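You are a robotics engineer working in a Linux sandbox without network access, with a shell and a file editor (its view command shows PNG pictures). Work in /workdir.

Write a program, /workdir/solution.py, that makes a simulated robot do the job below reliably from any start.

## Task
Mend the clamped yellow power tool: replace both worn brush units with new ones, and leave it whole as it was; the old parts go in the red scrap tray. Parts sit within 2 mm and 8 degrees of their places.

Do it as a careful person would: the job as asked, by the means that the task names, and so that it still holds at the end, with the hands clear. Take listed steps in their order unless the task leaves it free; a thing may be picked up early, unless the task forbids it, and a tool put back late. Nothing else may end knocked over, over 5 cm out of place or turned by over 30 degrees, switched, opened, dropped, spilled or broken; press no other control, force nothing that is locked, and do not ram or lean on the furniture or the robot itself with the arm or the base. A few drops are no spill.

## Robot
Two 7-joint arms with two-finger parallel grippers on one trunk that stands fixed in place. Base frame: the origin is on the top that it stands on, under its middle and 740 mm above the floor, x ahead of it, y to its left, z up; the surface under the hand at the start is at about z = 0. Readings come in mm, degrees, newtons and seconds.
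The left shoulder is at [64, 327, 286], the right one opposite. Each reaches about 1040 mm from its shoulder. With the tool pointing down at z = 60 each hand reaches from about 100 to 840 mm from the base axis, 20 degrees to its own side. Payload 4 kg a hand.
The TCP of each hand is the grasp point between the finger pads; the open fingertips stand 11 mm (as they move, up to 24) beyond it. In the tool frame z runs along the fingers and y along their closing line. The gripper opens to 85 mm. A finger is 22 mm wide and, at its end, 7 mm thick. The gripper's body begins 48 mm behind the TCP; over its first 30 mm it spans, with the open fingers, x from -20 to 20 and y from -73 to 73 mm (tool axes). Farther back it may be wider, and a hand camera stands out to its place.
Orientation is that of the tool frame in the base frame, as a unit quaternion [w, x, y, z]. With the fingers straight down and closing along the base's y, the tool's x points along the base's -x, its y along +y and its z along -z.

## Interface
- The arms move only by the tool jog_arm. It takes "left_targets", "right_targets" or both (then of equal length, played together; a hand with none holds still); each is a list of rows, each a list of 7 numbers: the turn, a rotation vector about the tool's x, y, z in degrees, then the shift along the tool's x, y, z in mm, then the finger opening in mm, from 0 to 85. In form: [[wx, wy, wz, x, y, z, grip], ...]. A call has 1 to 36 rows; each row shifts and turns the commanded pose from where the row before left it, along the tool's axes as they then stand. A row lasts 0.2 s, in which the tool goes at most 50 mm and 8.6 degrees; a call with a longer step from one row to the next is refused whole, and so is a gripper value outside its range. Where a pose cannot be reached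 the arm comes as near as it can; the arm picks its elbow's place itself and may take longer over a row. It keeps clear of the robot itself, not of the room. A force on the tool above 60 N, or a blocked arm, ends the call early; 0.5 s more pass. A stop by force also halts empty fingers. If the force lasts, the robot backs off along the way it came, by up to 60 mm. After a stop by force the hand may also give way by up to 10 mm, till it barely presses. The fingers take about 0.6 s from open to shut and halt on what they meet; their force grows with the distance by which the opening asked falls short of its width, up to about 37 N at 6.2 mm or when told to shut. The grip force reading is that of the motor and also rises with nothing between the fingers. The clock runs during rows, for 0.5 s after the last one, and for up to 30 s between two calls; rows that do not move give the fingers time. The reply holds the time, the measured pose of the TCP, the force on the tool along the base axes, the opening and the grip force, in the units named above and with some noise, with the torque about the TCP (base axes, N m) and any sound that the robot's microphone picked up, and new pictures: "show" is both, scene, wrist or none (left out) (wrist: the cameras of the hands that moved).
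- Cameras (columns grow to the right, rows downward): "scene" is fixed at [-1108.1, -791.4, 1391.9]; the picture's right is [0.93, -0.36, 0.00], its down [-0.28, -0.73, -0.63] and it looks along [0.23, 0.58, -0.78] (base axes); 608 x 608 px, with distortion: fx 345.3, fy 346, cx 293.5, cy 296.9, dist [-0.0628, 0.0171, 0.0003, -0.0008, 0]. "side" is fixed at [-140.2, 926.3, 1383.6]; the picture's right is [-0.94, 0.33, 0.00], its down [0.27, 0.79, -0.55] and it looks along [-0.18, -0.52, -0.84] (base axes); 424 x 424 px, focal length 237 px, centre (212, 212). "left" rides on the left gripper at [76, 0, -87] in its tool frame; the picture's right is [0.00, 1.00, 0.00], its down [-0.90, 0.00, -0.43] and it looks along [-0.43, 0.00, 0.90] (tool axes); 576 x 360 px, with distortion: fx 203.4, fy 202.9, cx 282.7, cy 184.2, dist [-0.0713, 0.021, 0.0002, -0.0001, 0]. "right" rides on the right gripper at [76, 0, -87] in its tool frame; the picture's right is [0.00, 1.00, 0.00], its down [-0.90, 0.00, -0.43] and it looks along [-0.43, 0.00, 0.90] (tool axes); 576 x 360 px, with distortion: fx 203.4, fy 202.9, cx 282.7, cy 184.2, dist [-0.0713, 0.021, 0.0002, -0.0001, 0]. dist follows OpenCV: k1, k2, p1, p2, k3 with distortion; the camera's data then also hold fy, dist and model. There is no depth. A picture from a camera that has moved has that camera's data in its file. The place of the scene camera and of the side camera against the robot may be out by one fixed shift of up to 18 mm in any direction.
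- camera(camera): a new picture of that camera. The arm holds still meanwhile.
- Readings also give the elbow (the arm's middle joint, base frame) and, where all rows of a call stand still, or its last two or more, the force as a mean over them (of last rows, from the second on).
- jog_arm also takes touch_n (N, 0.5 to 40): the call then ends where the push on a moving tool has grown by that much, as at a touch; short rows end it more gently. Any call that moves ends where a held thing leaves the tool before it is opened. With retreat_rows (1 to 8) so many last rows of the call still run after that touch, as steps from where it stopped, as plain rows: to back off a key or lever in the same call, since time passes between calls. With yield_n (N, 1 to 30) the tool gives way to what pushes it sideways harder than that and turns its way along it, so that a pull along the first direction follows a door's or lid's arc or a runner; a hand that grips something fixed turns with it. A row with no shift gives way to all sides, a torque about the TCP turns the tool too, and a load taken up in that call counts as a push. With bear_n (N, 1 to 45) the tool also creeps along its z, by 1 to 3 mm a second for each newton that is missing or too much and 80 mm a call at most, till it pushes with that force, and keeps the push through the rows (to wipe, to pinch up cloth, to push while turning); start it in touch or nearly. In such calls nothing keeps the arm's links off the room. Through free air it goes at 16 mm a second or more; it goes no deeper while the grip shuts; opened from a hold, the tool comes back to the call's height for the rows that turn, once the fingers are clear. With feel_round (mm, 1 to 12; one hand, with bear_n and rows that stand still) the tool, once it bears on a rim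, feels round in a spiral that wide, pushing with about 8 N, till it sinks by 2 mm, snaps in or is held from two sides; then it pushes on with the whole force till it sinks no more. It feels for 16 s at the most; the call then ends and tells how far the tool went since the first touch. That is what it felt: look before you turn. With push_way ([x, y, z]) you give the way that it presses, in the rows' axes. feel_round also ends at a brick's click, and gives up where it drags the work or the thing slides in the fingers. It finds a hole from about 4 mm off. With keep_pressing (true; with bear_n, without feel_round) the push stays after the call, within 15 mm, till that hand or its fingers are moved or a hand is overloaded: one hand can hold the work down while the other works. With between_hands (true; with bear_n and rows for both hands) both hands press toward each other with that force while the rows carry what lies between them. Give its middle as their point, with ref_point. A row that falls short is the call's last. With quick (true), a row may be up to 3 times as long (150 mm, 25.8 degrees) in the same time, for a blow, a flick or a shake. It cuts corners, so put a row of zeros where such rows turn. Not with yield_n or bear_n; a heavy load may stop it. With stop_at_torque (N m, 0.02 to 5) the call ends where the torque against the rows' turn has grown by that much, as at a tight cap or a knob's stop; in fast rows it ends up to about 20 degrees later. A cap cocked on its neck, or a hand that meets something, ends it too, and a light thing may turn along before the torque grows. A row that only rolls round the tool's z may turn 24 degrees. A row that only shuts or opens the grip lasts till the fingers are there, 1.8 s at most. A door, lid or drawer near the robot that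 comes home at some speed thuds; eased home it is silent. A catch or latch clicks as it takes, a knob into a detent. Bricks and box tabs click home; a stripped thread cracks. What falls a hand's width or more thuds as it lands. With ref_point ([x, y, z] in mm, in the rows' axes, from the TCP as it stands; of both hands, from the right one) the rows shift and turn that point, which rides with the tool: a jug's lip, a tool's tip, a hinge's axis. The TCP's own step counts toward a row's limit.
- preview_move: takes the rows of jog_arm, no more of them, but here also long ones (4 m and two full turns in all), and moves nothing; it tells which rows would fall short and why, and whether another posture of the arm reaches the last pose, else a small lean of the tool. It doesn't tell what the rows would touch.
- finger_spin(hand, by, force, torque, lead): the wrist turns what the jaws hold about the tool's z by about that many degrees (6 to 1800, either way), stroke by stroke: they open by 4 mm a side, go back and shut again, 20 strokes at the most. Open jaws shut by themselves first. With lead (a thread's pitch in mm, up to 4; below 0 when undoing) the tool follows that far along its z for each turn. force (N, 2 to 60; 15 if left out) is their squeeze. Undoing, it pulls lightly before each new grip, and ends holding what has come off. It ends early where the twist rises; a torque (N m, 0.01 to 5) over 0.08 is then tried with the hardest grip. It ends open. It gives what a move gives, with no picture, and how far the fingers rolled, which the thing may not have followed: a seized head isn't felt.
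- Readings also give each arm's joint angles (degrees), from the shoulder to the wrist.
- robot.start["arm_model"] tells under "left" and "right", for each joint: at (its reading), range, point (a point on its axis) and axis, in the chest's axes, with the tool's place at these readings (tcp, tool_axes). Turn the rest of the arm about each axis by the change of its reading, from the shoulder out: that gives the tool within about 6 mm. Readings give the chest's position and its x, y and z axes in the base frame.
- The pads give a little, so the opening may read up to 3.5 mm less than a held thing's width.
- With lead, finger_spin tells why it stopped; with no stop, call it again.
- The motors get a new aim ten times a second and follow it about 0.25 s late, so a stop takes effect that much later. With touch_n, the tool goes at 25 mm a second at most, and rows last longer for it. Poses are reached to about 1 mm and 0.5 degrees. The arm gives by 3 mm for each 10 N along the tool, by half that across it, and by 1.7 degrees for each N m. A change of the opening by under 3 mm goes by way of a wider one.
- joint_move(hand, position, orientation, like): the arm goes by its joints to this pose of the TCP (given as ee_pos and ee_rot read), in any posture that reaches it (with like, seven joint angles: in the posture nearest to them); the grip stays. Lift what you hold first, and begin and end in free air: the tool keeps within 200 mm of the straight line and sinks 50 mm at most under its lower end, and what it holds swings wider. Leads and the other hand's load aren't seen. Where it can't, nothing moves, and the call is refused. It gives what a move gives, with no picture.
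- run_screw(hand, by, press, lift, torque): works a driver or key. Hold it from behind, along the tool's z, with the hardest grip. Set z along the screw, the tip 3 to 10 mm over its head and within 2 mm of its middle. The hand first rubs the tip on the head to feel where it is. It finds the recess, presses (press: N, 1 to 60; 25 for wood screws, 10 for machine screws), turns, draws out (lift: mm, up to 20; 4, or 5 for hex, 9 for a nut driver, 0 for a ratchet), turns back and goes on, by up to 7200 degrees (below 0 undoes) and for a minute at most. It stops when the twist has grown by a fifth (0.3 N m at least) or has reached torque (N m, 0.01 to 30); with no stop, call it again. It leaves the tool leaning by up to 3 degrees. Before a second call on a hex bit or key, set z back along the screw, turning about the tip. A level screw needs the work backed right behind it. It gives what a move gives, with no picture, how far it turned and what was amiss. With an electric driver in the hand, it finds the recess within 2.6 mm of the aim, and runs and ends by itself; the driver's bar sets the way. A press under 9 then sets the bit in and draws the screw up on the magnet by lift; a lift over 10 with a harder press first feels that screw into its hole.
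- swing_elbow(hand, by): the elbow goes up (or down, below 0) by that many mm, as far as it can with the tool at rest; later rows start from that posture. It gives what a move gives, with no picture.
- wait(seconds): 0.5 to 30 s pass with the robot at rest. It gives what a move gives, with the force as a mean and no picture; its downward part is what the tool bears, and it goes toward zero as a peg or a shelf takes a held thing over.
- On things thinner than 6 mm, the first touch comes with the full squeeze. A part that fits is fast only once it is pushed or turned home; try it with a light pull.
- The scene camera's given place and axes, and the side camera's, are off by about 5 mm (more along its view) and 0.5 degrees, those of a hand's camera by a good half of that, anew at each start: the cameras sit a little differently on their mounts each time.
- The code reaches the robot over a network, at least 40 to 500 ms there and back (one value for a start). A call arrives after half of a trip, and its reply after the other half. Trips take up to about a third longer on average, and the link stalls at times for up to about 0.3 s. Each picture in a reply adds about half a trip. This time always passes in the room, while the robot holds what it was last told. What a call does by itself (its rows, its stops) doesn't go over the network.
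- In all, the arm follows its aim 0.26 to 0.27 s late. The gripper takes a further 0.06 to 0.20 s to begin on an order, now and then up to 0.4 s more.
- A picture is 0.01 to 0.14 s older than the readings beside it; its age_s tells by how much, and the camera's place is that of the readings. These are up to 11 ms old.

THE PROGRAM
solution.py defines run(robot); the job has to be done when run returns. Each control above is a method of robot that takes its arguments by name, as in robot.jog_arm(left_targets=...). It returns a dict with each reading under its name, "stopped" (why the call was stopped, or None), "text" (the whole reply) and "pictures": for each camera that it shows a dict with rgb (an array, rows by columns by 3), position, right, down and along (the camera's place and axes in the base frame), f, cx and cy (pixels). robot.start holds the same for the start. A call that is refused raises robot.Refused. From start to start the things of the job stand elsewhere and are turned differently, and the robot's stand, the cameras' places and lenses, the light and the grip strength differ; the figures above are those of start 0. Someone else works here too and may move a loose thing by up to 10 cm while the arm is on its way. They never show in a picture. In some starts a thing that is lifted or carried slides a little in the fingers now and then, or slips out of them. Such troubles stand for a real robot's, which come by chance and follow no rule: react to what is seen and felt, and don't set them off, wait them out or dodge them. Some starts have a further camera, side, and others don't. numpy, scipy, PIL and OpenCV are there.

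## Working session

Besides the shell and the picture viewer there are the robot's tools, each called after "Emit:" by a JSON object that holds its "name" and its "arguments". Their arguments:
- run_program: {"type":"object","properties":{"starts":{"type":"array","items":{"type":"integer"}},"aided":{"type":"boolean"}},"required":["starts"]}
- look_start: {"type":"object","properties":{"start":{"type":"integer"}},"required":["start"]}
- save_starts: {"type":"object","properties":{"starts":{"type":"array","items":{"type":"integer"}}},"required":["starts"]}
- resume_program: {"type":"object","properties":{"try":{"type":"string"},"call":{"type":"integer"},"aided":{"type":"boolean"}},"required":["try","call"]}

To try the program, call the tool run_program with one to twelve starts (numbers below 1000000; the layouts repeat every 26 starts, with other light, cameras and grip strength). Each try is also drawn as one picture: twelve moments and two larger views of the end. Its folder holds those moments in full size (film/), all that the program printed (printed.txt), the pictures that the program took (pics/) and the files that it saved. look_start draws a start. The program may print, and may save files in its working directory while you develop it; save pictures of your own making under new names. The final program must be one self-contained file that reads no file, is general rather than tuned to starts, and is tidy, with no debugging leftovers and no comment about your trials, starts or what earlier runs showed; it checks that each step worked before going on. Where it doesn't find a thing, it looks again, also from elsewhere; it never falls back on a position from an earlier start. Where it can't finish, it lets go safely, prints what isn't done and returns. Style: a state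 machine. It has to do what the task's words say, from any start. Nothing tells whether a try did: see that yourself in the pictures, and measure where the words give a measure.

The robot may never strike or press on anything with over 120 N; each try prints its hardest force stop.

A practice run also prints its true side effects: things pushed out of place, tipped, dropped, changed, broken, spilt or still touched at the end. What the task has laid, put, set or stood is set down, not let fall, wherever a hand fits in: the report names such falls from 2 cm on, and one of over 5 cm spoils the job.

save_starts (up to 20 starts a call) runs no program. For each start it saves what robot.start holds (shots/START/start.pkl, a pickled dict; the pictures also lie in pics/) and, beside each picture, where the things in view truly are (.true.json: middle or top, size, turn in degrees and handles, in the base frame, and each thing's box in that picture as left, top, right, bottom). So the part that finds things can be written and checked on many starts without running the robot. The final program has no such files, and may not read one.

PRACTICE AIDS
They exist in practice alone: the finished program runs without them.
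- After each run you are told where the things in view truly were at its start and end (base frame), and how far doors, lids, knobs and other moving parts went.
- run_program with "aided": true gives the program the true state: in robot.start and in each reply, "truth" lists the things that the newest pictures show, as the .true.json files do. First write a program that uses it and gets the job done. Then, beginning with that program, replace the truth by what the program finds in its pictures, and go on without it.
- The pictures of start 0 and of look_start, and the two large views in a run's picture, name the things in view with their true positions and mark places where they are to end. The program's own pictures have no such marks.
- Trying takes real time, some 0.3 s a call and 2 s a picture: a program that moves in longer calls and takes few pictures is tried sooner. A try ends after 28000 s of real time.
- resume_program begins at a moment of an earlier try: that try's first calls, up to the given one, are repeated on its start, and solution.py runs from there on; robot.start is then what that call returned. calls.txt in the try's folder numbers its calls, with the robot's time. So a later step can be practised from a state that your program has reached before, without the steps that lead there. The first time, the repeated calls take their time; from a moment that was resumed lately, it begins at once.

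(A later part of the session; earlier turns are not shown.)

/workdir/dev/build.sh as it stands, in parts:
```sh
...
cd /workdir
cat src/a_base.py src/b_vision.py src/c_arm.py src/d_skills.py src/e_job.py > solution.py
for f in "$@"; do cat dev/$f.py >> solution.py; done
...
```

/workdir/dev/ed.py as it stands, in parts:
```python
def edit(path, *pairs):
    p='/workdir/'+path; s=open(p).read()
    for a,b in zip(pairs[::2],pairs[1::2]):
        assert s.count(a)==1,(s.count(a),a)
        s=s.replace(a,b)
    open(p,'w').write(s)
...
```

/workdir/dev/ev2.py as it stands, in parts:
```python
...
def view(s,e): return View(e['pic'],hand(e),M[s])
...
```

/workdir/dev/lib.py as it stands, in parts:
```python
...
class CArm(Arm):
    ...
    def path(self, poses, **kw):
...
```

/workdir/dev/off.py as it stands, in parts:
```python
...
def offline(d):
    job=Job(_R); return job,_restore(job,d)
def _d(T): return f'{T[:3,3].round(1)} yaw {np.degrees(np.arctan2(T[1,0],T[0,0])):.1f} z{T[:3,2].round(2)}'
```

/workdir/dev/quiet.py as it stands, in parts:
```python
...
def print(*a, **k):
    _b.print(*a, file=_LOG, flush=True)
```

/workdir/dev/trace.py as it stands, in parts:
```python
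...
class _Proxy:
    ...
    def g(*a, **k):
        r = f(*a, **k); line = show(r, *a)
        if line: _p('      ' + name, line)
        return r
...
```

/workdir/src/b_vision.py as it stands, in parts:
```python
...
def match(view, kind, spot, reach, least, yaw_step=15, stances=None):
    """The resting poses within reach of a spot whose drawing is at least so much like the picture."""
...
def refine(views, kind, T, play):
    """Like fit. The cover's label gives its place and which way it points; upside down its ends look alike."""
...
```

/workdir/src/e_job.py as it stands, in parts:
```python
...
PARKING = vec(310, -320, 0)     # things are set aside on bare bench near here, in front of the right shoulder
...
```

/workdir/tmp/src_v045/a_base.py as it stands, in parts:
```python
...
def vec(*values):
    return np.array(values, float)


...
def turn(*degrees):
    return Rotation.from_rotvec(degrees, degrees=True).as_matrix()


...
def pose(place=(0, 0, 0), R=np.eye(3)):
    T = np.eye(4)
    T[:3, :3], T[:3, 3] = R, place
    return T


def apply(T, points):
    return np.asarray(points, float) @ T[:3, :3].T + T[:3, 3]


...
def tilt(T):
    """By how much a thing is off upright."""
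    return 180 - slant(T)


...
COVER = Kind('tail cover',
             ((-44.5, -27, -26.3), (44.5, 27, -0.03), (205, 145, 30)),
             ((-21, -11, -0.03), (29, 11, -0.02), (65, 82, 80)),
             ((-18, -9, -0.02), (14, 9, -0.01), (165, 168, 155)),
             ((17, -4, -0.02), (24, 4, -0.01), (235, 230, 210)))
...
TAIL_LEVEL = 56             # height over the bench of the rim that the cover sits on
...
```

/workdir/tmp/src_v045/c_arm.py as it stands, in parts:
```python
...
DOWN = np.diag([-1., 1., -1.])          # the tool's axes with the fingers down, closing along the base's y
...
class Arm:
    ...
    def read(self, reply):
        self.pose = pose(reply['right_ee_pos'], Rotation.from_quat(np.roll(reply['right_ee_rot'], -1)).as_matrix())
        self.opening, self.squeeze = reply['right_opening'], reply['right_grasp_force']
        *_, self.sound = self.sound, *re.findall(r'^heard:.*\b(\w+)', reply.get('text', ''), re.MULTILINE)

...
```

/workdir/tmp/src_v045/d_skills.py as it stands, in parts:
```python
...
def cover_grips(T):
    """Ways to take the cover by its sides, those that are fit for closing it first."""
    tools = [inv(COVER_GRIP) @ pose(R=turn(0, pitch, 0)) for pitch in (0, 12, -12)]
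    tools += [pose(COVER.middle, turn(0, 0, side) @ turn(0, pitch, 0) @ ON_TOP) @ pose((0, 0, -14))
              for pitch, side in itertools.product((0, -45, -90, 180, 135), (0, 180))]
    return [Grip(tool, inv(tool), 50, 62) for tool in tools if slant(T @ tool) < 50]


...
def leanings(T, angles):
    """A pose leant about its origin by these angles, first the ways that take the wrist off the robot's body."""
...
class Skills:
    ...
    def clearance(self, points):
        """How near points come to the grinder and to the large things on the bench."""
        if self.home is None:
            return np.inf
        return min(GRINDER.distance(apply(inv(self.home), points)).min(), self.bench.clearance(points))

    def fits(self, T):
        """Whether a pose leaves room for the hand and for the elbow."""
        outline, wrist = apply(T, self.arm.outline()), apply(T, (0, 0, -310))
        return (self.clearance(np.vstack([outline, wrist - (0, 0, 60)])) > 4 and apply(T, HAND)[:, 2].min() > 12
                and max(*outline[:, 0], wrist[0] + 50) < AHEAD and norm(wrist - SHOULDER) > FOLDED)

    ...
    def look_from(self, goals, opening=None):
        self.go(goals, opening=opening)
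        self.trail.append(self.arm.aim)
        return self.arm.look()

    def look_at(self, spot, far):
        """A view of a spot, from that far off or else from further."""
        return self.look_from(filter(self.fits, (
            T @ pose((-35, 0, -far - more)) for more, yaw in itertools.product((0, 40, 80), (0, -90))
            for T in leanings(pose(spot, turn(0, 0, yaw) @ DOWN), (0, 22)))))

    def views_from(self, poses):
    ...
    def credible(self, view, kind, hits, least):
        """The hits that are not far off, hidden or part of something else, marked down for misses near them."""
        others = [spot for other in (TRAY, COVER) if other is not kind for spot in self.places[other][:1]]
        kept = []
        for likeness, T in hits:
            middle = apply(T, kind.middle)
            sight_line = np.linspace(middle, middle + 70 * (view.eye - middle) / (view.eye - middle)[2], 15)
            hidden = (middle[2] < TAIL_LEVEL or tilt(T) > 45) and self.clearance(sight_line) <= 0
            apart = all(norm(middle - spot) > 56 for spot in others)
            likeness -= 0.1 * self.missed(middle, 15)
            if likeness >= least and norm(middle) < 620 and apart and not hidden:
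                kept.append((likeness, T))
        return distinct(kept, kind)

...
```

```bash
cd /workdir; cat src/e_job.py; cat dev/trace.py dev/restore_lib.py dev/x_drag.py dev/mkdrop.py
```

```text
# ---------------------------------------------------------------- the job

# Poses of the tool, in the cover's frame, that show the grinder from many sides.
SIGHTS = [pose((5, -40, 90), turn(0, 0, 90) @ ON_TOP),
          pose((50, -40, 80), turn(0, 20, 0) @ turn(0, 0, 90) @ ON_TOP),
          pose((-35, 0, 90), ON_TOP),
          pose((-50, 0, 70), turn(0, -15, 0) @ ON_TOP),
          pose((0, 0, 41), ON_TOP)]
OVER_TAIL = pose((-35, 0, 68), ON_TOP)
PARKING = vec(310, -320, 0)     # things are set aside on bare bench near here, in front of the right shoulder
MOST_STEPS, MOST_TROUBLES = 90, 12


class Job(Skills):
    """The state machine. Each state is a method; next_state picks the one that the job's status calls for."""

    def __init__(self, robot):
        super().__init__(robot)
        self.failures = (Trouble, robot.Refused)
        self.overview = None                # views of the bench from high above
        self.calibrated = False
        self.shut = None                    # the shut cover's pose as it looks from the hand that grips it
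        self.cover = 'shut'                 # shut, astray, parked or on
        self.pockets = ['worn', 'worn']     # worn, empty, loose, jammed or new
        self.scrapped, self.lost = 0, 0     # worn units seen in the tray, and those not found again
        self.soot = 0                       # the area that the former fill
        self.checks = []                    # states that are due as soon as the hand is empty
        self.regrip = False                 # what is held has to be set down and taken anew
        self.laid = None                    # the kind and the pose of a thing laid down on its way to upright
        self.stuck = False                  # the arm has found no way on from where it is

    def run(self):
        troubles = 0
        for _ in range(MOST_STEPS):
            state = self.next_state()
            if state is None or troubles > MOST_TROUBLES:
                break
            try:
                state()
            except self.failures as trouble:
                print(f'{state.__name__}: {trouble}')
                troubles += 4 if isinstance(trouble, NotFound) else 1
                self.stuck = isinstance(trouble, OutOfReach)
                if not self.stuck:
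                    self.laid = None
                if isinstance(trouble, Slipped):
                    self.note_slip(trouble.kind)
        self.leave()
        self.report()

    def next_state(self):
        load, mended = self.arm.load, self.pockets == ['new', 'new']
        if self.stuck:
            return self.retreat
        if not self.calibrated:
            return self.find_grinder if self.home is None else self.survey
        if load is COVER:
            return self.close_cover if mended and not self.regrip else self.set_aside
        if load is NEW:
            return self.set_aside if self.regrip else self.seat_unit
        if load is WORN:
            return self.scrap_unit
        if self.laid:
            return self.take_again
        if not mended and self.cover != 'parked':
            return self.open_cover if self.cover == 'shut' else self.fetch_cover
        if 'loose' in self.pockets:
            return self.press_unit
        if self.checks:
            return self.checks[0]
        if self.scrapped + self.lost + self.pockets.count('worn') < 2:
            return self.gather_unit
        if 'worn' in self.pockets or 'jammed' in self.pockets:
            return self.pull_unit
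        if not mended:
            return self.fetch_unit
        return {'parked': self.fetch_cover, 'astray': self.fetch_cover, 'on': self.press_cover}.get(self.cover)

    def note_slip(self, kind):
        below = apply(self.arm.pose @ self.arm.held, kind.middle) * (1, 1, 0)
        self.places[kind].insert(0, below)
        if kind is COVER:
            self.cover = 'astray'
            on_grinder = below + (0, 0, TAIL_LEVEL)
            if GRINDER.distance(apply(inv(self.home), on_grinder)) < 10:
                self.places[COVER].insert(0, on_grinder)
        elif kind is NEW:
            self.checks = [self.check_pockets]

    # ------------------------------------------------------------ states

    def retreat(self):
        """Goes back to where the hand last looked from, and each further time to an earlier such place."""
        while self.stuck and self.trail:
            T = self.trail.pop()
            if max(gap(T, self.arm.aim)) > 10 and self.fits(T):
                with contextlib.suppress(OutOfReach):
                    self.go([T])
                    self.stuck = False
        self.stuck = False

    def find_grinder(self):
        for views in filter(None, map(self.views_from, HIGH_LOOKOUTS)):
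            for _, rough in scan(views[0], COVER, TAIL_LEVEL, 0.42)[:4]:
                for _, T in match(views[0], COVER, COVER.spot(rough), 15, 0.42, yaw_step=5, stances=UPRIGHT)[:1]:
                    T, explained = refine(views, COVER, T, (4, 4, 0, 0, 0, 5))
                    if explained > 0.85:
                        self.home, self.bench, self.overview = T, Bench(views, T), views
                        return
        raise NotFound('the grinder is not to be seen')

    def survey(self):
        """Looks at the grinder from many sides, which calibrates the camera and shows the spares and the tray."""
        near, back = self.views_from(self.home @ sight for sight in SIGHTS), self.views_from(BACK_LOOKOUT)
        mount, support = calibrate(self.overview + near + back, self.arm.mount)
        home, explained = refine(near + back, COVER, self.home, (4, 4, 3, 0, 0, 3))
        if support < 100 or explained < 0.85:
            self.home = None
            raise Trouble('the views of the grinder do not agree')
        self.arm.mount, self.home, self.shut, self.calibrated = mount, home, home, True
        for kind in NEW, TRAY:
            self.places[kind] = self.suggested(self.overview[:1] + back, kind)
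        self.untouched = self.overview + back

    def open_cover(self):
        arm, grip = self.arm, cover_grips(self.home)[0]
        self.go([self.home @ grip.tool], 30, opening=85)
        self.reach_for(COVER, self.home, grip, 30)
        self.seize(COVER, self.home, grip)
        self.shut = self.cover_in_hand()
        self.cover, self.checks = 'astray', [self.check_pockets]
        arm.move(raised(arm.aim, 14), pace=3)
        arm.move(raised(arm.aim, 20), pace=8)

    def cover_in_hand(self):
        arm = self.arm
        T, explained = refine([arm.look()], COVER, arm.pose @ arm.held, (3, 1, 3, 3, 3, 2))
        if explained < 0.7 or np.greater(gap(T, arm.pose @ arm.held), (12, 10)).any():
            self.regrip = True
            raise Trouble('the cover sits badly in the fingers')
        arm.held = inv(arm.pose) @ T
        return T

    def set_aside(self):
        """Stands what is held on bare bench; if this grip doesn't allow that, it is laid ready for another."""
        def tools(spot, stance):
            places = [kind.resting(self.home[:3, :3] @ turn(0, 0, yaw) @ stance, spot) for yaw in (0, 90, 180, 270)]
            return sorted((tool for T in places if slant(tool := T @ inv(arm.held)) < 52 and self.fits(tool)
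                           and (tilt(T) < 1 or self.better_grips(kind, T))), key=lambda tool: gap(tool, arm.aim)[1])

        arm, kind = self.arm, self.arm.load
        spots = Bench.SPOTS[::8, ::8].reshape(-1, 3)
        room = np.minimum(self.bench.room[::8, ::8].ravel(), AHEAD - spots[:, 0])
        for taken in self.places[COVER][:self.cover == 'parked'] + self.places[NEW] + self.misses:
            room = np.minimum(room, norm((spots - taken)[:, :2], axis=1) - 30)
        merit = np.minimum(room, 90) - 0.1 * norm(spots - PARKING, axis=1)
        in_view = (spot for spot in spots[np.argsort(-merit)] if self.fits(pose(spot + (35, 0, 95), DOWN)))
        usable = filter(any, ([tools(spot, stance) for stance in ANY_SIDE] for spot in itertools.islice(in_view, 40)))
        T = self.set_down([tool for by_spot in zip(*itertools.islice(usable, 4)) for some in by_spot for tool in some])
        self.places[kind].insert(0, kind.spot(T))
        if tilt(T) > 45:
            self.laid = kind, T
        elif kind is COVER:
            self.cover = 'parked'

    def take_again(self):
        self.pick_up(*self.laid, self.better_grips(*self.laid))
        self.laid = None

    def check_pockets(self):
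        view = self.look_from([self.home @ OVER_TAIL])
        for index, pocket in enumerate(POCKETS):
            seen = content(view, self.home, pocket)
            if seen != 'new':
                self.pockets[index] = seen
            elif self.pockets[index] not in ('new', 'jammed'):
                self.pockets[index] = 'loose'
        self.checks.pop(0)

    def pull_unit(self):
        index = next(index for index, state in enumerate(self.pockets) if state in ('worn', 'jammed'))
        kind, pocket = WORN if self.pockets[index] == 'worn' else NEW, self.home @ POCKETS[index]
        grips = sorted(pocket_grips(), key=lambda grip: gap(pocket @ grip.tool, pose(R=DOWN))[1])
        grip = grips[self.go([pocket @ grip.tool for grip in grips], 20, opening=30)]
        self.checks = [self.check_pockets]
        self.reach_for(kind, pocket, grip, 20)
        self.seize(kind, pocket, grip)
        self.pockets[index], self.regrip = 'empty', kind is NEW
        if kind is WORN:
            self.checks.insert(0, self.check_tray)
        self.arm.move(raised(self.arm.aim, 15), pace=3)

    def scrap_unit(self):
        arm = self.arm
        view, (tray, *_) = self.locate(TRAY)
        taken = soot(view, tray)
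        spots = [TRAY.spot(tray) + (shift, 0, TRAY_FLOOR) for shift in (17, -17)]
        spot = min(spots, key=lambda spot: (self.missed(spot, 20), (norm(taken - spot, axis=1) < 20).sum() // 50))
        goals = []
        for T in leanings(pose(spot, DOWN), (0, 14, 26, 34)):
            middle, lowest = apply(T @ arm.held, WORN.middle), apply(T, arm.outline())[:, 2].min()
            goals.append(pose(spot - (*middle[:2], lowest)) @ T)
        self.set_down(list(filter(self.fits, goals)))

    def check_tray(self):
        view, (tray, *_) = self.locate(TRAY)
        area = len(soot(view, tray))
        if area > self.soot + 160:
            self.scrapped, self.soot = self.scrapped + 1, area
        self.checks.pop(0)

    def gather_unit(self):
        """Picks up a worn unit that is neither in its pocket nor in the tray."""
        try:
            _, (T, *_) = self.locate(WORN)
        except NotFound:
            self.lost += 1
            raise
        self.misses.append(WORN.spot(T))
        self.pick_up(WORN, T, scrap_grips(T))
        self.checks = [self.check_tray]

    def fetch_unit(self):
        self.take(NEW, hover=20, in_the_open=self.regrip)
        self.regrip = gap(self.arm.held, UNIT_GRIP)[1] > 1

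    def seat_unit(self):
        arm, index = self.arm, self.pockets.index('empty')
        pocket = self.home @ POCKETS[index]
        self.go([pocket @ inv(arm.held)], 32)
        seen = inv(arm.pose) @ fit([arm.look()], NEW, arm.pose @ arm.held, (0, 0, 3, 6, 0, 0), margin=-1.5)[0]
        askew = gap(seen, arm.held)[1] > 2.5
        arm.held = seen if askew else pose(seen[:3, 3], arm.held[:3, :3])
        goal = pocket @ inv(arm.held)
        arm.move(raised(goal, 15), pace=5)
        if arm.touch(raised(goal, -3), 6, pace=2) > 7:
            arm.back_off(1.5)
            arm.feel_round()
        if arm.pose[2, 3] > goal[2, 3] + 4:
            self.regrip = True
            arm.back_off(15, pace=4)
            raise Trouble('the new unit did not go into its pocket')
        arm.touch(raised(arm.aim, -5), 10, pace=1)
        arm.set_fingers(28)
        self.pockets[index] = 'loose'
        arm.back_off(15)

    def press_unit(self):
        """Presses a unit home, and tells by its height whether it is."""
        index = self.pockets.index('loose')
        goals = [raised(self.home @ POCKETS[index] @ grip.tool, FINGERTIP - UNIT_GRIP[2, 3]) for grip in pocket_grips()]
        proud = self.press(sorted(goals, key=lambda T: gap(T, self.arm.aim)[1]), 12)
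        self.pockets[index] = 'jammed' if proud > 1.8 else 'new' if proud > -3.5 else 'empty'
        self.checks = [self.check_pockets]
        if self.pockets[index] != 'new':
            raise Trouble(f'the new unit is {proud:+.1f} mm off its seat')

    def fetch_cover(self):
        self.cover = 'astray'
        self.take(COVER, hover=45, in_the_open=self.regrip)
        self.regrip = gap(self.arm.held, COVER_GRIP)[1] > 20

    def close_cover(self):
        """Lowers the cover along the housing's edge and pushes it till it snaps."""
        def tool(back, up):
            return self.shut @ pose((-back, 0, up)) @ inv(arm.held)

        arm = self.arm
        self.go([tool(5, 0)], 40)
        self.cover_in_hand()
        arm.move(tool(1, 26), pace=5)
        if arm.touch(tool(0, 8), 5, pace=3) > 3 or arm.touch(tool(0, -8), 15, pace=1.5) > 11:
            self.regrip = True
            arm.move(tool(0, 35), pace=4)
            raise Trouble('the cover did not go down on its rim')
        arm.set_fingers(74)
        self.cover, self.places[COVER] = 'on', [COVER.spot(self.home)]
        arm.back_off(35)

    def press_cover(self):
        """Presses the cover home, and tells whether it is by its height, by its catch's last sound and by sight."""
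        proud = self.press([self.home @ pose((0, 0, FINGERTIP - COVER_CROWN), ON_TOP)], 17)
        seen, explained = refine([self.look_from([self.home @ OVER_TAIL])], COVER, self.home, (3, 3, 0, 0, 0, 3))
        if not -3 < proud < 1.5 or self.arm.sound == 'pop' or explained < 0.8 or max(gap(seen, self.home)) > 1.5:
            self.cover = 'astray'
            raise Trouble('the cover has not snapped home')
        self.cover = 'shut'

    # ------------------------------------------------------------ the end

    def leave(self):
        """Sets down whatever is still held and takes the hand clear."""
        arm = self.arm
        if arm.load:
            with contextlib.suppress(*self.failures):
                self.set_aside()
        with contextlib.suppress(*self.failures):
            if arm.load:
                arm.touch(raised(arm.aim, -arm.aim[2, 3]), 3)
                arm.let_go()
            self.go(HIGH_LOOKOUTS[0])
            arm.set_fingers(85)

    def report(self):
        undone = [what for what, left in (
            (f'{2 - self.scrapped} worn unit(s) not in the scrap tray', self.scrapped < 2),
            (f"{2 - self.pockets.count('new')} new unit(s) not seated", self.pockets != ['new', 'new']),
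            ('the cover is not shut', self.cover != 'shut')) if left]
        print('Not done: ' + '; '.join(undone) if undone else
              'Done: both brush units are new, the worn ones are in the scrap tray and the cover is shut.')


def run(robot):
    Job(robot).run()


# ================================================================ development trace (not part of the program)
import pickle as _pickle, time as _time, traceback as _tb
np.set_printoptions(suppress=True, linewidth=250, precision=2)
_F = open('log.txt', 'w'); _LOG = []; _S = dict(state='', truth=[], t=0, n=0)
def _p(*a): print(*a, file=_F, flush=True)
def _d(T): return f'{T[:3,3].round(1)} yaw {np.degrees(np.arctan2(T[1,0],T[0,0])):.1f} z{T[:3,2].round(2)}'
class _Proxy:
    def __init__(s, robot): s.r = robot; s.start = robot.start; s.Refused = robot.Refused; s.job = None; s.no = 0
    def preview_move(s, **k):
        rep = s.r.preview_move(**k); _S['n'] += 1
        if 'every row is in reach' not in rep['text']: s.no += 1; s.why = rep['text'][:160].replace('\n', ' ')
        return rep
    def jog_arm(s, **k):
        if s.no: _p('      previews refused', s.no, s.why); s.no = 0
        k = _meddle(s, k)
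        rep = s.r.jog_arm(**k); _S['n'] += 1; _S['t'] = rep['time']
        T = pose(rep['right_ee_pos'], Rotation.from_quat(np.roll(rep['right_ee_rot'], -1)).as_matrix())
        heard = ' '.join(l for l in rep['text'].split('\n') if l.startswith('heard'))
        _p(f"   #{_S['n']} t{rep['time']:.0f} n{len(k['right_targets'])}", {a: b for a, b in k.items() if a != 'right_targets'} or '', _d(T), 'f', rep['right_force'], 'open', rep['right_opening'], rep['right_grasp_force'], (rep['stopped'] or '')[:40], heard)
        return rep
    def camera(s, **k):
        rep = s.r.camera(**k); _S['n'] += 1; a = s.job.arm
        _LOG.append(dict(tag=_S['state'], pic=rep['pictures']['right'], p=a.pose[:3, 3], R=a.pose[:3, :3], mount=a.mount, held=a.held, truth=rep.get('truth', [])))
        _p('   look', len(_LOG) - 1, *[f"| {t['name'][:4]} {t.get('centre')} y{t.get('yaw')} t{t.get('tilt')}" for t in rep.get('truth', []) if 'brush' in t['name'] or 'cover' in t['name'] or 'red scrap' in t['name']])
        return rep
def _meddle(proxy, k): return k
def _spy(name, show):
    f = globals()[name]
    def g(*a, **k):
        r = f(*a, **k); line = show(r, *a)
        if line: _p('      ' + name, line)
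        return r
    globals()[name] = g
_spy('fit', lambda r, views, shape, T, *a: f'{len(views)}v {_d(r[0])} q {r[1]:.2f} moved {(inv(T) @ r[0])[:3,3].round(1)}')
_spy('calibrate', lambda r, *a: f'{r[1]}')
_spy('content', lambda r, *a: r)
_spy('soot', lambda r, *a: f'{len(r)}')
_spy('match', lambda r, view, kind, spot, reach, *a: reach in (12, 14, 20, 60) and f'{kind.name} ' + ' | '.join(f'{l:.2f} {_d(T)}' for l, T in r[:4]) or '')
_spy('scan', lambda r, view, kind, *a: f'{kind.name} ' + ' | '.join(f'{l:.2f} {T[:2,3].round()}' for l, T in r[:6]))
_spy('changes', lambda r, a, b, kind: f'{kind.name} ' + ' '.join(str(s[:2].round()) for s in r))
def run(robot):
    proxy = _Proxy(robot); job = proxy.job = Job(proxy); t0 = _time.time()
    nxt, prs = job.next_state, job.press
    def next_state():
        st = nxt(); _S['state'] = st.__name__ if st else 'end'
        _p(f"== {_S['state']} cover={job.cover} {job.pockets} scrapped={job.scrapped} real {_time.time() - t0:.0f}", ' '.join(k.name[:4] + str(np.round(v)[:, :2].astype(int).tolist()).replace(' ', '') for k, v in job.places.items() if v))
        return st
    def press(*a):
        r = prs(*a); _p(f'      proud {r:.2f}'); return r
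    sug = job.suggested
    def suggested(*a):
        r = sug(*a); _p('      suggested', a[1].name, *[s[:2].round() for s in r]); return r
    job.next_state, job.press, job.suggested = next_state, press, suggested
    _setup(job)
    try: job.run()
    except Exception: _p(_tb.format_exc()); print(_tb.format_exc()[-600:])
    finally: _pickle.dump(_LOG, open('log.pkl', 'wb'))
def _setup(job): pass
import glob as _glob, json as _json
def _load(d, mount):
    out = []
    for j in sorted(_glob.glob(d + '/pics/*_right.json')):
        c = _json.load(open(j)); c['rgb'] = cv2.imread(j.replace('.json', '.png'))[..., ::-1].copy()
        u, _, v = np.linalg.svd(vec(c['right'], c['down'], c['along']).T)
        out.append(View(c, pose(c['position'], u @ v) @ inv(mount), mount))
    return out
def _restore(job, d):
    """Puts a job in the state after its survey, from the pictures of an earlier try."""
    V = _load(d, job.arm.mount); over, near, back = V[1:3], V[3:8], V[8:10]
    home, _ = refine(over, COVER, pose((151, 5.5, 82.4), turn(0, 0, 90)), (4, 4, 0, 0, 0, 5))
    job.bench, job.overview = Bench(over, home), over
    mount, _ = calibrate(over + near + back, job.arm.mount)
    home, _ = refine(near + back, COVER, home, (4, 4, 3, 0, 0, 3))
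    job.arm.mount, job.home, job.shut, job.calibrated = mount, home, home, True
    for v in V: v.remount(mount)
    for kind in NEW, TRAY: job.places[kind] = job.suggested(over[:1] + back, kind)
    job.untouched = over + back
    return V


def run(robot):
    proxy = _Proxy(robot); job = proxy.job = Job(proxy); arm = job.arm
    _restore(job, '/workdir/runs/048_start500141')
    top = vec(203, -46, 34)
    yaw = -90
    goals = [pose(top + (0, 0, FINGERTIP), turn(0, 0, y) @ DOWN) for y in (-90, -135, -45, 0)]
    _p([job.fits(g) for g in goals]); arm.set_fingers(0); _p([job.fits(g) for g in goals])
    goals = list(filter(job.fits, goals)) or goals
    g = goals[job.go(goals, 25, opening=0)]
    arm.touch(raised(g, -15), 4, pace=3)
    arm.look()
    arm.follow([pose((60, -25, 0)) @ arm.aim], 5, bear_n=5)
    arm.aim = arm.pose
    arm.look()
    arm.back_off(30)
    job.look_at(vec(240, -60, 0), 130)
    print(open('log.txt').read())
"""usage: mkdrop.py "{start: [(state, test), ...]}" -> dev/drop.py"""
import sys, pickle
D = eval(sys.argv[1]); tab = []
for s, d in D.items():
    st = pickle.load(open(f'/workdir/shots/{s}/start.pkl', 'rb'))
    tab.append((list(map(float, st['left_ee_pos'])) + list(map(float, st['right_ee_pos'])), d))
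open('/workdir/dev/drop.py', 'w').write(f'''

_DROPS = {tab!r}
def _setup(job):
    st = job.arm.robot.start; key = vec(*st['left_ee_pos'], *st['right_ee_pos'])
    best = min(_DROPS, key=lambda d: norm(key - d[0]))
    _S['job'] = job; _S['drops'] = list(best[1]) if norm(key - best[0]) < 3 else []; _p('drops', _S['drops'])
def _meddle(proxy, k):
    arm = _S['job'].arm; rows = k['right_targets']
    if arm.load and _S['drops'] and _S['drops'][0][0] == _S['state']:
        test = _S['drops'][0][1]; T = arm.aim
        for i, r in enumerate(rows):
            T = T @ pose(r[3:6], turn(*r[:3])); x, y, z = T[:3, 3]
            if eval(test):
                _S['drops'].pop(0); _p('   DROP at', T[:3, 3].round()); g = rows[0][6]
                wide = min(85, arm.opening + 9); z6 = [0] * 6
                more = [r[:6] + [wide] for r in rows[i:i + 1]]
                return dict(right_targets=(rows[:i] + more + [z6 + [wide]] * 3 + [z6 + [g]] * 5)[:36])
    return k
''')
```

```bash
cd /workdir; sed -n 1,140p runs/048_start500141/calls.txt | cut -c1-170 | sed -n 20,110p; cat runs/048_start500141/printed.txt
```

```text
20 27.2 s preview_move
21 29.2 s jog_arm
22 30.9 s jog_arm
23 31.0 s camera
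24 31.1 s preview_move
25 33.1 s jog_arm
26 35.1 s jog_arm
27 35.1 s camera
28 35.2 s preview_move
29 37.2 s jog_arm
30 41.0 s jog_arm
31 41.0 s camera
32 41.1 s preview_move
33 43.1 s jog_arm
34 43.2 s camera
35 73.3 s preview_move
36 77.0 s jog_arm
37 82.2 s jog_arm
38 84.6 s jog_arm
39 86.2 s jog_arm
40 87.2 s jog_arm
41 87.2 s camera
42 89.1 s jog_arm
43 90.7 s jog_arm
44 90.8 s preview_move
45 92.2 s jog_arm
46 94.3 s jog_arm
47 94.4 s preview_move
48 99.3 s jog_arm
49 101.7 s jog_arm
50 101.8 s camera
51 102.1 s preview_move
52 104.3 s jog_arm
53 104.4 s camera
54 105.5 s preview_move
55 107.5 s jog_arm
56 113.5 s jog_arm
57 113.5 s camera
58 113.8 s preview_move
59 115.2 s jog_arm
60 116.7 s jog_arm
61 121.3 s jog_arm
62 123.9 s jog_arm
63 124.0 s camera
64 125.7 s jog_arm
65 128.9 s jog_arm
66 129.0 s camera
67 130.5 s jog_arm
68 131.5 s jog_arm
69 133.1 s jog_arm
70 133.2 s preview_move
71 135.6 s jog_arm
72 135.7 s preview_move
73 140.1 s jog_arm
74 141.6 s jog_arm
75 141.7 s camera
76 141.9 s preview_move
77 143.5 s jog_arm
78 145.1 s jog_arm
79 150.1 s jog_arm
80 153.4 s jog_arm
81 155.4 s jog_arm
82 155.5 s preview_move
83 160.5 s jog_arm
84 162.6 s jog_arm
85 162.7 s preview_move
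86 164.5 s jog_arm
87 164.6 s camera
88 164.8 s preview_move
89 167.0 s jog_arm
90 167.1 s camera
91 168.4 s preview_move
92 170.5 s jog_arm
93 171.9 s jog_arm
94 173.7 s jog_arm
95 173.8 s camera
96 173.9 s preview_move
97 175.8 s jog_arm
98 175.9 s camera
99 179.2 s preview_move
100 180.6 s jog_arm
101 188.4 s jog_arm
102 191.6 s jog_arm
103 191.7 s camera
104 192.0 s preview_move
105 194.1 s jog_arm
106 200.1 s jog_arm
107 200.2 s camera
108 200.3 s preview_move
109 202.3 s jog_arm
110 202.3 s camera
set_aside: the tail cover has left the fingers
set_aside: the tail cover has left the fingers
fetch_cover: the hand met something on its way down
fetch_cover: no tail cover is to be seen
fetch_cover: the hand met something on its way down
fetch_cover: no tail cover is to be seen
fetch_cover: no tail cover is to be seen
Not done: 2 worn unit(s) not in the scrap tray; 2 new unit(s) not seated; the cover is not shut
```

```bash
cd /workdir; ls runs | tail -30; ls runs/048_start500141 runs/048_start500141/film
```

```text
045_start322237
045_start333348
045_start344459
045_start355560
045_start366671
045_start377782
045_start388893
045_start399904
045_start410015
045_start421126
046_start236669
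046_start377782
046_start410015
046_start410041
046_start410067
046_start410093
047_start410015
048_start500006
048_start500033
048_start500060
048_start500087
048_start500114
048_start500141
048_start500168
048_start500195
048_start500222
048_start500249
048_start500276
048_start500303
050_start500141
runs/048_start500141:
calls.txt
film
film.png
pics
printed.txt
solution.py

runs/048_start500141/film:
00_0s.png
01_27s.png
02_73s.png
03_94s.png
04_114s.png
05_140s.png
06_171s.png
07_202s.png
08_238s.png
09_286s.png
10_343s.png
11_412s.png
```

```bash
cd /workdir; python3 dev/sheet.py runs/048_start500141 12 24 tmp/x.png; ls runs/048_start500141/pics | head -50; cat dev/sheet.py dev/off.py
```

```text
000_left.json
000_left.png
000_right.json
000_right.png
000_scene.json
000_scene.png
000_side.json
000_side.png
004_right.json
004_right.png
008_right.json
008_right.png
013_right.json
013_right.png
017_right.json
017_right.png
022_right.json
022_right.png
026_right.json
026_right.png
031_right.json
031_right.png
036_right.json
036_right.png
039_right.json
039_right.png
048_right.json
048_right.png
060_right.json
060_right.png
063_right.json
063_right.png
069_right.json
069_right.png
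076_right.json
076_right.png
080_right.json
080_right.png
090_right.json
090_right.png
104_right.json
104_right.png
107_right.json
107_right.png
113_right.json
113_right.png
116_right.json
116_right.png
123_right.json
123_right.png
import sys, glob, cv2, numpy as np
d,lo,hi,out=sys.argv[1],int(sys.argv[2]),int(sys.argv[3]),sys.argv[4]
t=[]
for f in sorted(glob.glob(d+'/pics/*_right.png')):
    n=int(f.split('/')[-1].split('_')[0])
    if lo<=n<=hi:
        im=cv2.resize(cv2.imread(f),(480,300),interpolation=cv2.INTER_AREA); cv2.putText(im,str(n),(5,20),0,0.7,(255,255,255),2); t.append(im)
while len(t)%3: t.append(t[0]*0)
cv2.imwrite(out,np.vstack([np.hstack(t[i:i+3]) for i in range(0,len(t),3)]))
import sys, pickle; sys.path.insert(0,'/workdir')
exec(open('/workdir/solution.py').read().split('# ================')[0]); exec(open('/workdir/dev/restore_lib.py').read())
np.set_printoptions(suppress=True, linewidth=250, precision=2)
class _R:
    Refused=type('Refused',(Exception,),{})
    start=pickle.load(open('/workdir/shots/0/start.pkl','rb'))
def offline(d):
    job=Job(_R); return job,_restore(job,d)
def _d(T): return f'{T[:3,3].round(1)} yaw {np.degrees(np.arctan2(T[1,0],T[0,0])):.1f} z{T[:3,2].round(2)}'
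```

View /workdir/tmp/x.png

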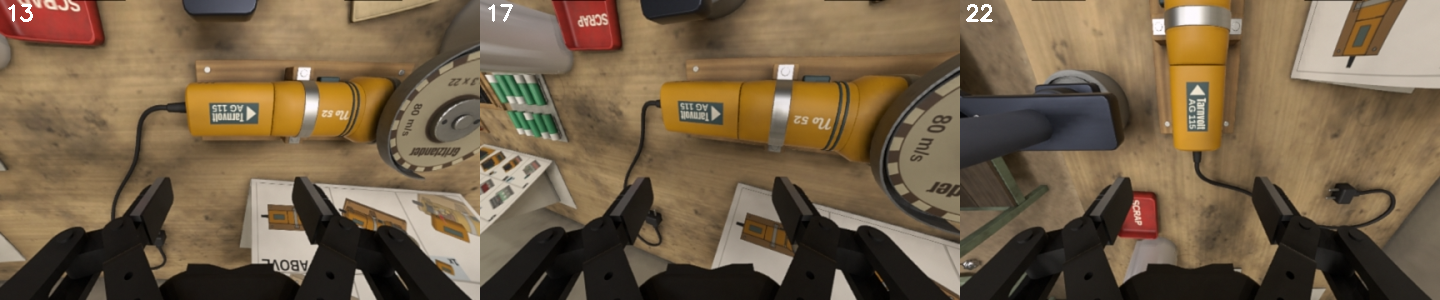

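```bash
cd /workdir; python3 dev/sheet.py runs/048_start500141 58 125 tmp/x.png
```

```text
(no output)
```

View /workdir/tmp/x.png

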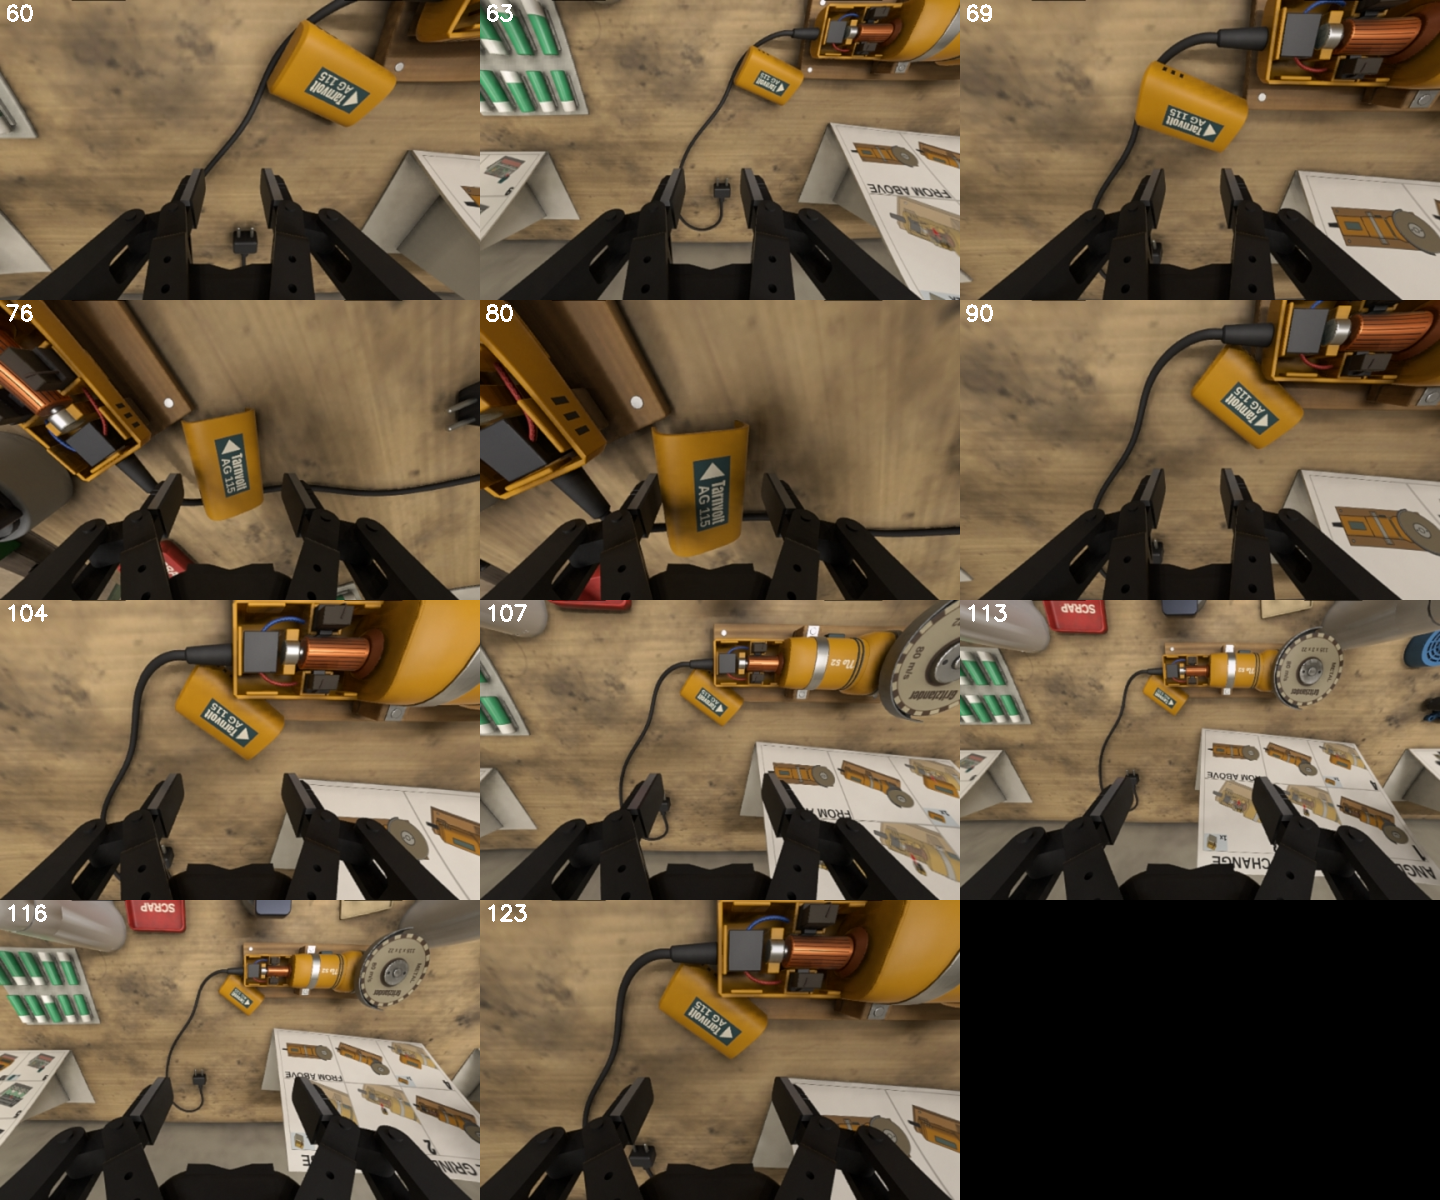

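```bash
cd /workdir; rm -rf tmp/src_v049; cp -r src tmp/src_v049; python3 - <<'E'
import sys; sys.path.insert(0,'/workdir/dev')
from ed import *
edit('src/d_skills.py',
'''        """A view of a spot, from that far off or else from further."""
        return self.look_from(filter(self.fits, (
            T @ pose((-35, 0, -far - more)) for more, yaw in itertools.product((0, 40, 80), (0, -90))
            for T in leanings(pose(spot, turn(0, 0, yaw) @ DOWN), (0, 22)))))
''',
'''        """A view of a spot, from that far off or else from further, if possible with nothing in the way."""
        goals = [T @ pose((-35, 0, -far - more)) for more, yaw in itertools.product((0, 40, 80), (0, -90))
                 for T in leanings(pose(spot, turn(0, 0, yaw) @ DOWN), (0, 22))]
        goals.sort(key=lambda T: self.hidden(spot + (0, 0, 20), apply(T, self.arm.mount[:3, 3])))
        return self.look_from(filter(self.fits, goals))
''',
'''    def fits(self, T):
''',
'''    def hidden(self, point, eye):
        return self.clearance(np.linspace(point, point + 70 * (eye - point) / (eye - point)[2], 15)) <= 0

    def fits(self, T):
''',
'''            sight_line = np.linspace(middle, middle + 70 * (view.eye - middle) / (view.eye - middle)[2], 15)
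            hidden = (middle[2] < TAIL_LEVEL or tilt(T) > 45) and self.clearance(sight_line) <= 0
''',
'''            hidden = (middle[2] < TAIL_LEVEL or tilt(T) > 45) and self.hidden(middle, view.eye)
''')
E
cat > tmp/t1.py <<'E'
exec(open('/workdir/dev/off.py').read())
job,V=offline('/workdir/runs/048_start500141')
for i,v in enumerate(V):
    if i<11 or i>19: continue
    spot=vec(205,-50,0)
    hits=match(v,COVER,spot,60,0.5)
    print(i,v.eye.round(),[(round(l,2),_d(T),job.hidden(apply(T,COVER.middle),v.eye)) for l,T in hits[:2]])
    for l,T in hits[:1]:
        job.arm.opening=72
        print('    roomy',[job.fits(T@g.tool) for g in cover_grips(T)])
E
dev/build.sh; python3 tmp/t1.py
```

```text
1223 solution.py
11 [ 203. -173.  181.] [(0.76, '[213.4 -89.2  26.3] yaw 75.0 z[0. 0. 1.]', np.False_)]
    roomy [np.True_, np.False_, np.False_, np.True_, np.True_, np.False_, np.False_]
12 [ 202. -174.  305.] [(0.76, '[209.5 -90.4  26.3] yaw 60.0 z[0. 0. 1.]', np.False_)]
    roomy [np.False_, np.False_, np.False_, np.False_, np.False_, np.False_, np.False_]
13 [174. -87. 182.] [(0.62, '[213.4 -95.3  26.3] yaw 60.0 z[0. 0. 1.]', np.False_)]
    roomy [np.False_, np.False_, np.False_, np.False_, np.False_, np.False_, np.False_]
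14 [249. -33. 154.] [(0.69, '[ 208.5 -102.9   26.3] yaw 60.0 z[0. 0. 1.]', np.False_)]
    roomy [np.True_, np.False_, np.False_, np.True_, np.True_, np.False_, np.False_]
15 [242. -28. 119.] [(0.56, '[ 210.6 -105.2   26.3] yaw -120.0 z[0. 0. 1.]', np.False_)]
    roomy [np.True_, np.False_, np.False_, np.True_, np.True_, np.False_, np.False_]
16 [177. -90. 181.] [(0.64, '[200.9 -42.2  26.3] yaw 45.0 z[0. 0. 1.]', np.False_)]
    roomy [np.False_, np.False_, np.False_, np.False_, np.False_, np.False_, np.False_]
17 [164. -37. 181.] [(0.61, '[201.7 -43.3  26.3] yaw 45.0 z[0. 0. 1.]', np.True_)]
    roomy [np.False_, np.False_, np.False_, np.False_, np.False_, np.False_, np.False_]
18 [165. -36. 306.] [(0.65, '[200.9 -45.7  26.3] yaw 45.0 z[0. 0. 1.]', np.False_)]
    roomy [np.False_, np.False_, np.False_, np.False_, np.False_, np.False_, np.False_]
19 [158.  24. 416.] [(0.66, '[201.3 -45.9  26.3] yaw 60.0 z[0. 0. 1.]', np.False_)]
    roomy [np.False_, np.False_, np.False_, np.False_, np.False_, np.False_, np.False_]
```

```bash
cd /workdir; cat > tmp/t1.py <<'E'
exec(open('/workdir/dev/off.py').read())
job,V=offline('/workdir/runs/048_start500141')
for i,v in enumerate(V):
    if i<11 or i>19: continue
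    spot=vec(205,-50,0)
    hits=match(v,COVER,spot,60,0.5)
    for l,T in hits[:1]:
        S,e=refine([v],COVER,T,(3,3,3,0,0,8)); S2,e2=refine([v],COVER,T,(3,3,3,8,8,8))
        print(i,round(l,2),_d(S),round(e,2),'|',_d(S2),round(e2,2))
S,e=refine([V[13],V[14]],COVER,pose((211,-100,28),turn(0,0,60)),(3,3,3,0,0,8)); print(_d(S),e)
S,e=refine([V[13],V[14]],COVER,pose((211,-100,28),turn(0,0,60)),(3,3,6,8,8,8)); print(_d(S),e)
S,e=refine([V[16],V[17]],COVER,pose((201,-43,28),turn(0,0,45)),(3,3,6,8,8,8)); print(_d(S),e)
for h in range(0,360,30):
    s=pose(turn(0,0,h)@(60,0,0)); T=pose((201,-43,26.3),turn(0,0,45))
    print(h,(s@T)[:3,3].round(),round(job.clearance(apply(s@T,COVER.corners)),1), round(norm((s@T)[:3,3]-PARKING)))
E
python3 tmp/t1.py
```

```text
11 0.76 [213.  -91.8  36.5] yaw 67.4 z[0. 0. 1.] 0.87 | [213.1 -93.5  39.3] yaw 68.1 z[ 0.36 -0.07  0.93] 0.96
12 0.76 [212.9 -91.1  31.1] yaw 67.8 z[0. 0. 1.] 0.97 | [212.8 -93.6  39.3] yaw 68.1 z[ 0.34 -0.07  0.94] 0.99
13 0.62 [215.3 -93.9  30.8] yaw 69.0 z[0. 0. 1.] 0.8 | [213.  -93.2  39.3] yaw 68.1 z[ 0.36 -0.07  0.93] 0.97
14 0.69 [213.1 -93.2  38.1] yaw 67.9 z[0. 0. 1.] 0.86 | [213.7 -93.   39.8] yaw 68.0 z[ 0.36 -0.08  0.93] 0.95
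15 0.56 [212.7 -94.6  33.8] yaw 67.2 z[0. 0. 1.] 0.73 | [214.1 -92.7  39.5] yaw 67.3 z[ 0.36 -0.1   0.93] 0.93
16 0.64 [202.2 -45.3  33. ] yaw 51.9 z[0. 0. 1.] 0.94 | [202.  -46.   35.1] yaw 52.1 z[ 0.22 -0.17  0.96] 0.97
17 0.61 [203.3 -46.1  29.2] yaw 52.0 z[0. 0. 1.] 0.88 | [202.  -45.8  34.4] yaw 52.1 z[ 0.22 -0.17  0.96] 0.97
18 0.65 [202.9 -46.   27.1] yaw 51.9 z[0. 0. 1.] 0.96 | [202.1 -45.9  33.4] yaw 52.2 z[ 0.2  -0.18  0.96] 0.99
19 0.66 [203.8 -48.8  16.9] yaw 51.6 z[0. 0. 1.] 0.94 | [202.3 -46.7  29.7] yaw 52.0 z[ 0.22 -0.19  0.96] 0.98
[213.1 -93.5  37.7] yaw 67.8 z[0. 0. 1.] 0.8180822768501754
[213.3 -93.4  38.4] yaw 68.0 z[ 0.35 -0.06  0.94] 0.9568288538973746
[202.1 -45.8  34.2] yaw 52.1 z[ 0.21 -0.17  0.96] 0.9657842704340588
0 [261. -43.  26.] 17.1 283
30 [253. -13.  26.] 0.0 313
60 [231.   9.  26.] 0.0 339
90 [201.  17.  26.] 0.0 355
120 [171.   9.  26.] 0.0 358
150 [149. -13.  26.] 0.0 348
180 [141. -43.  26.] 0.0 326
210 [149. -73.  26.] 0.0 296
240 [171. -95.  26.] 1.1 266
270 [ 201. -103.   26.] 15.8 244
300 [231. -95.  26.] 39.0 240
330 [253. -73.  26.] 44.9 255
```

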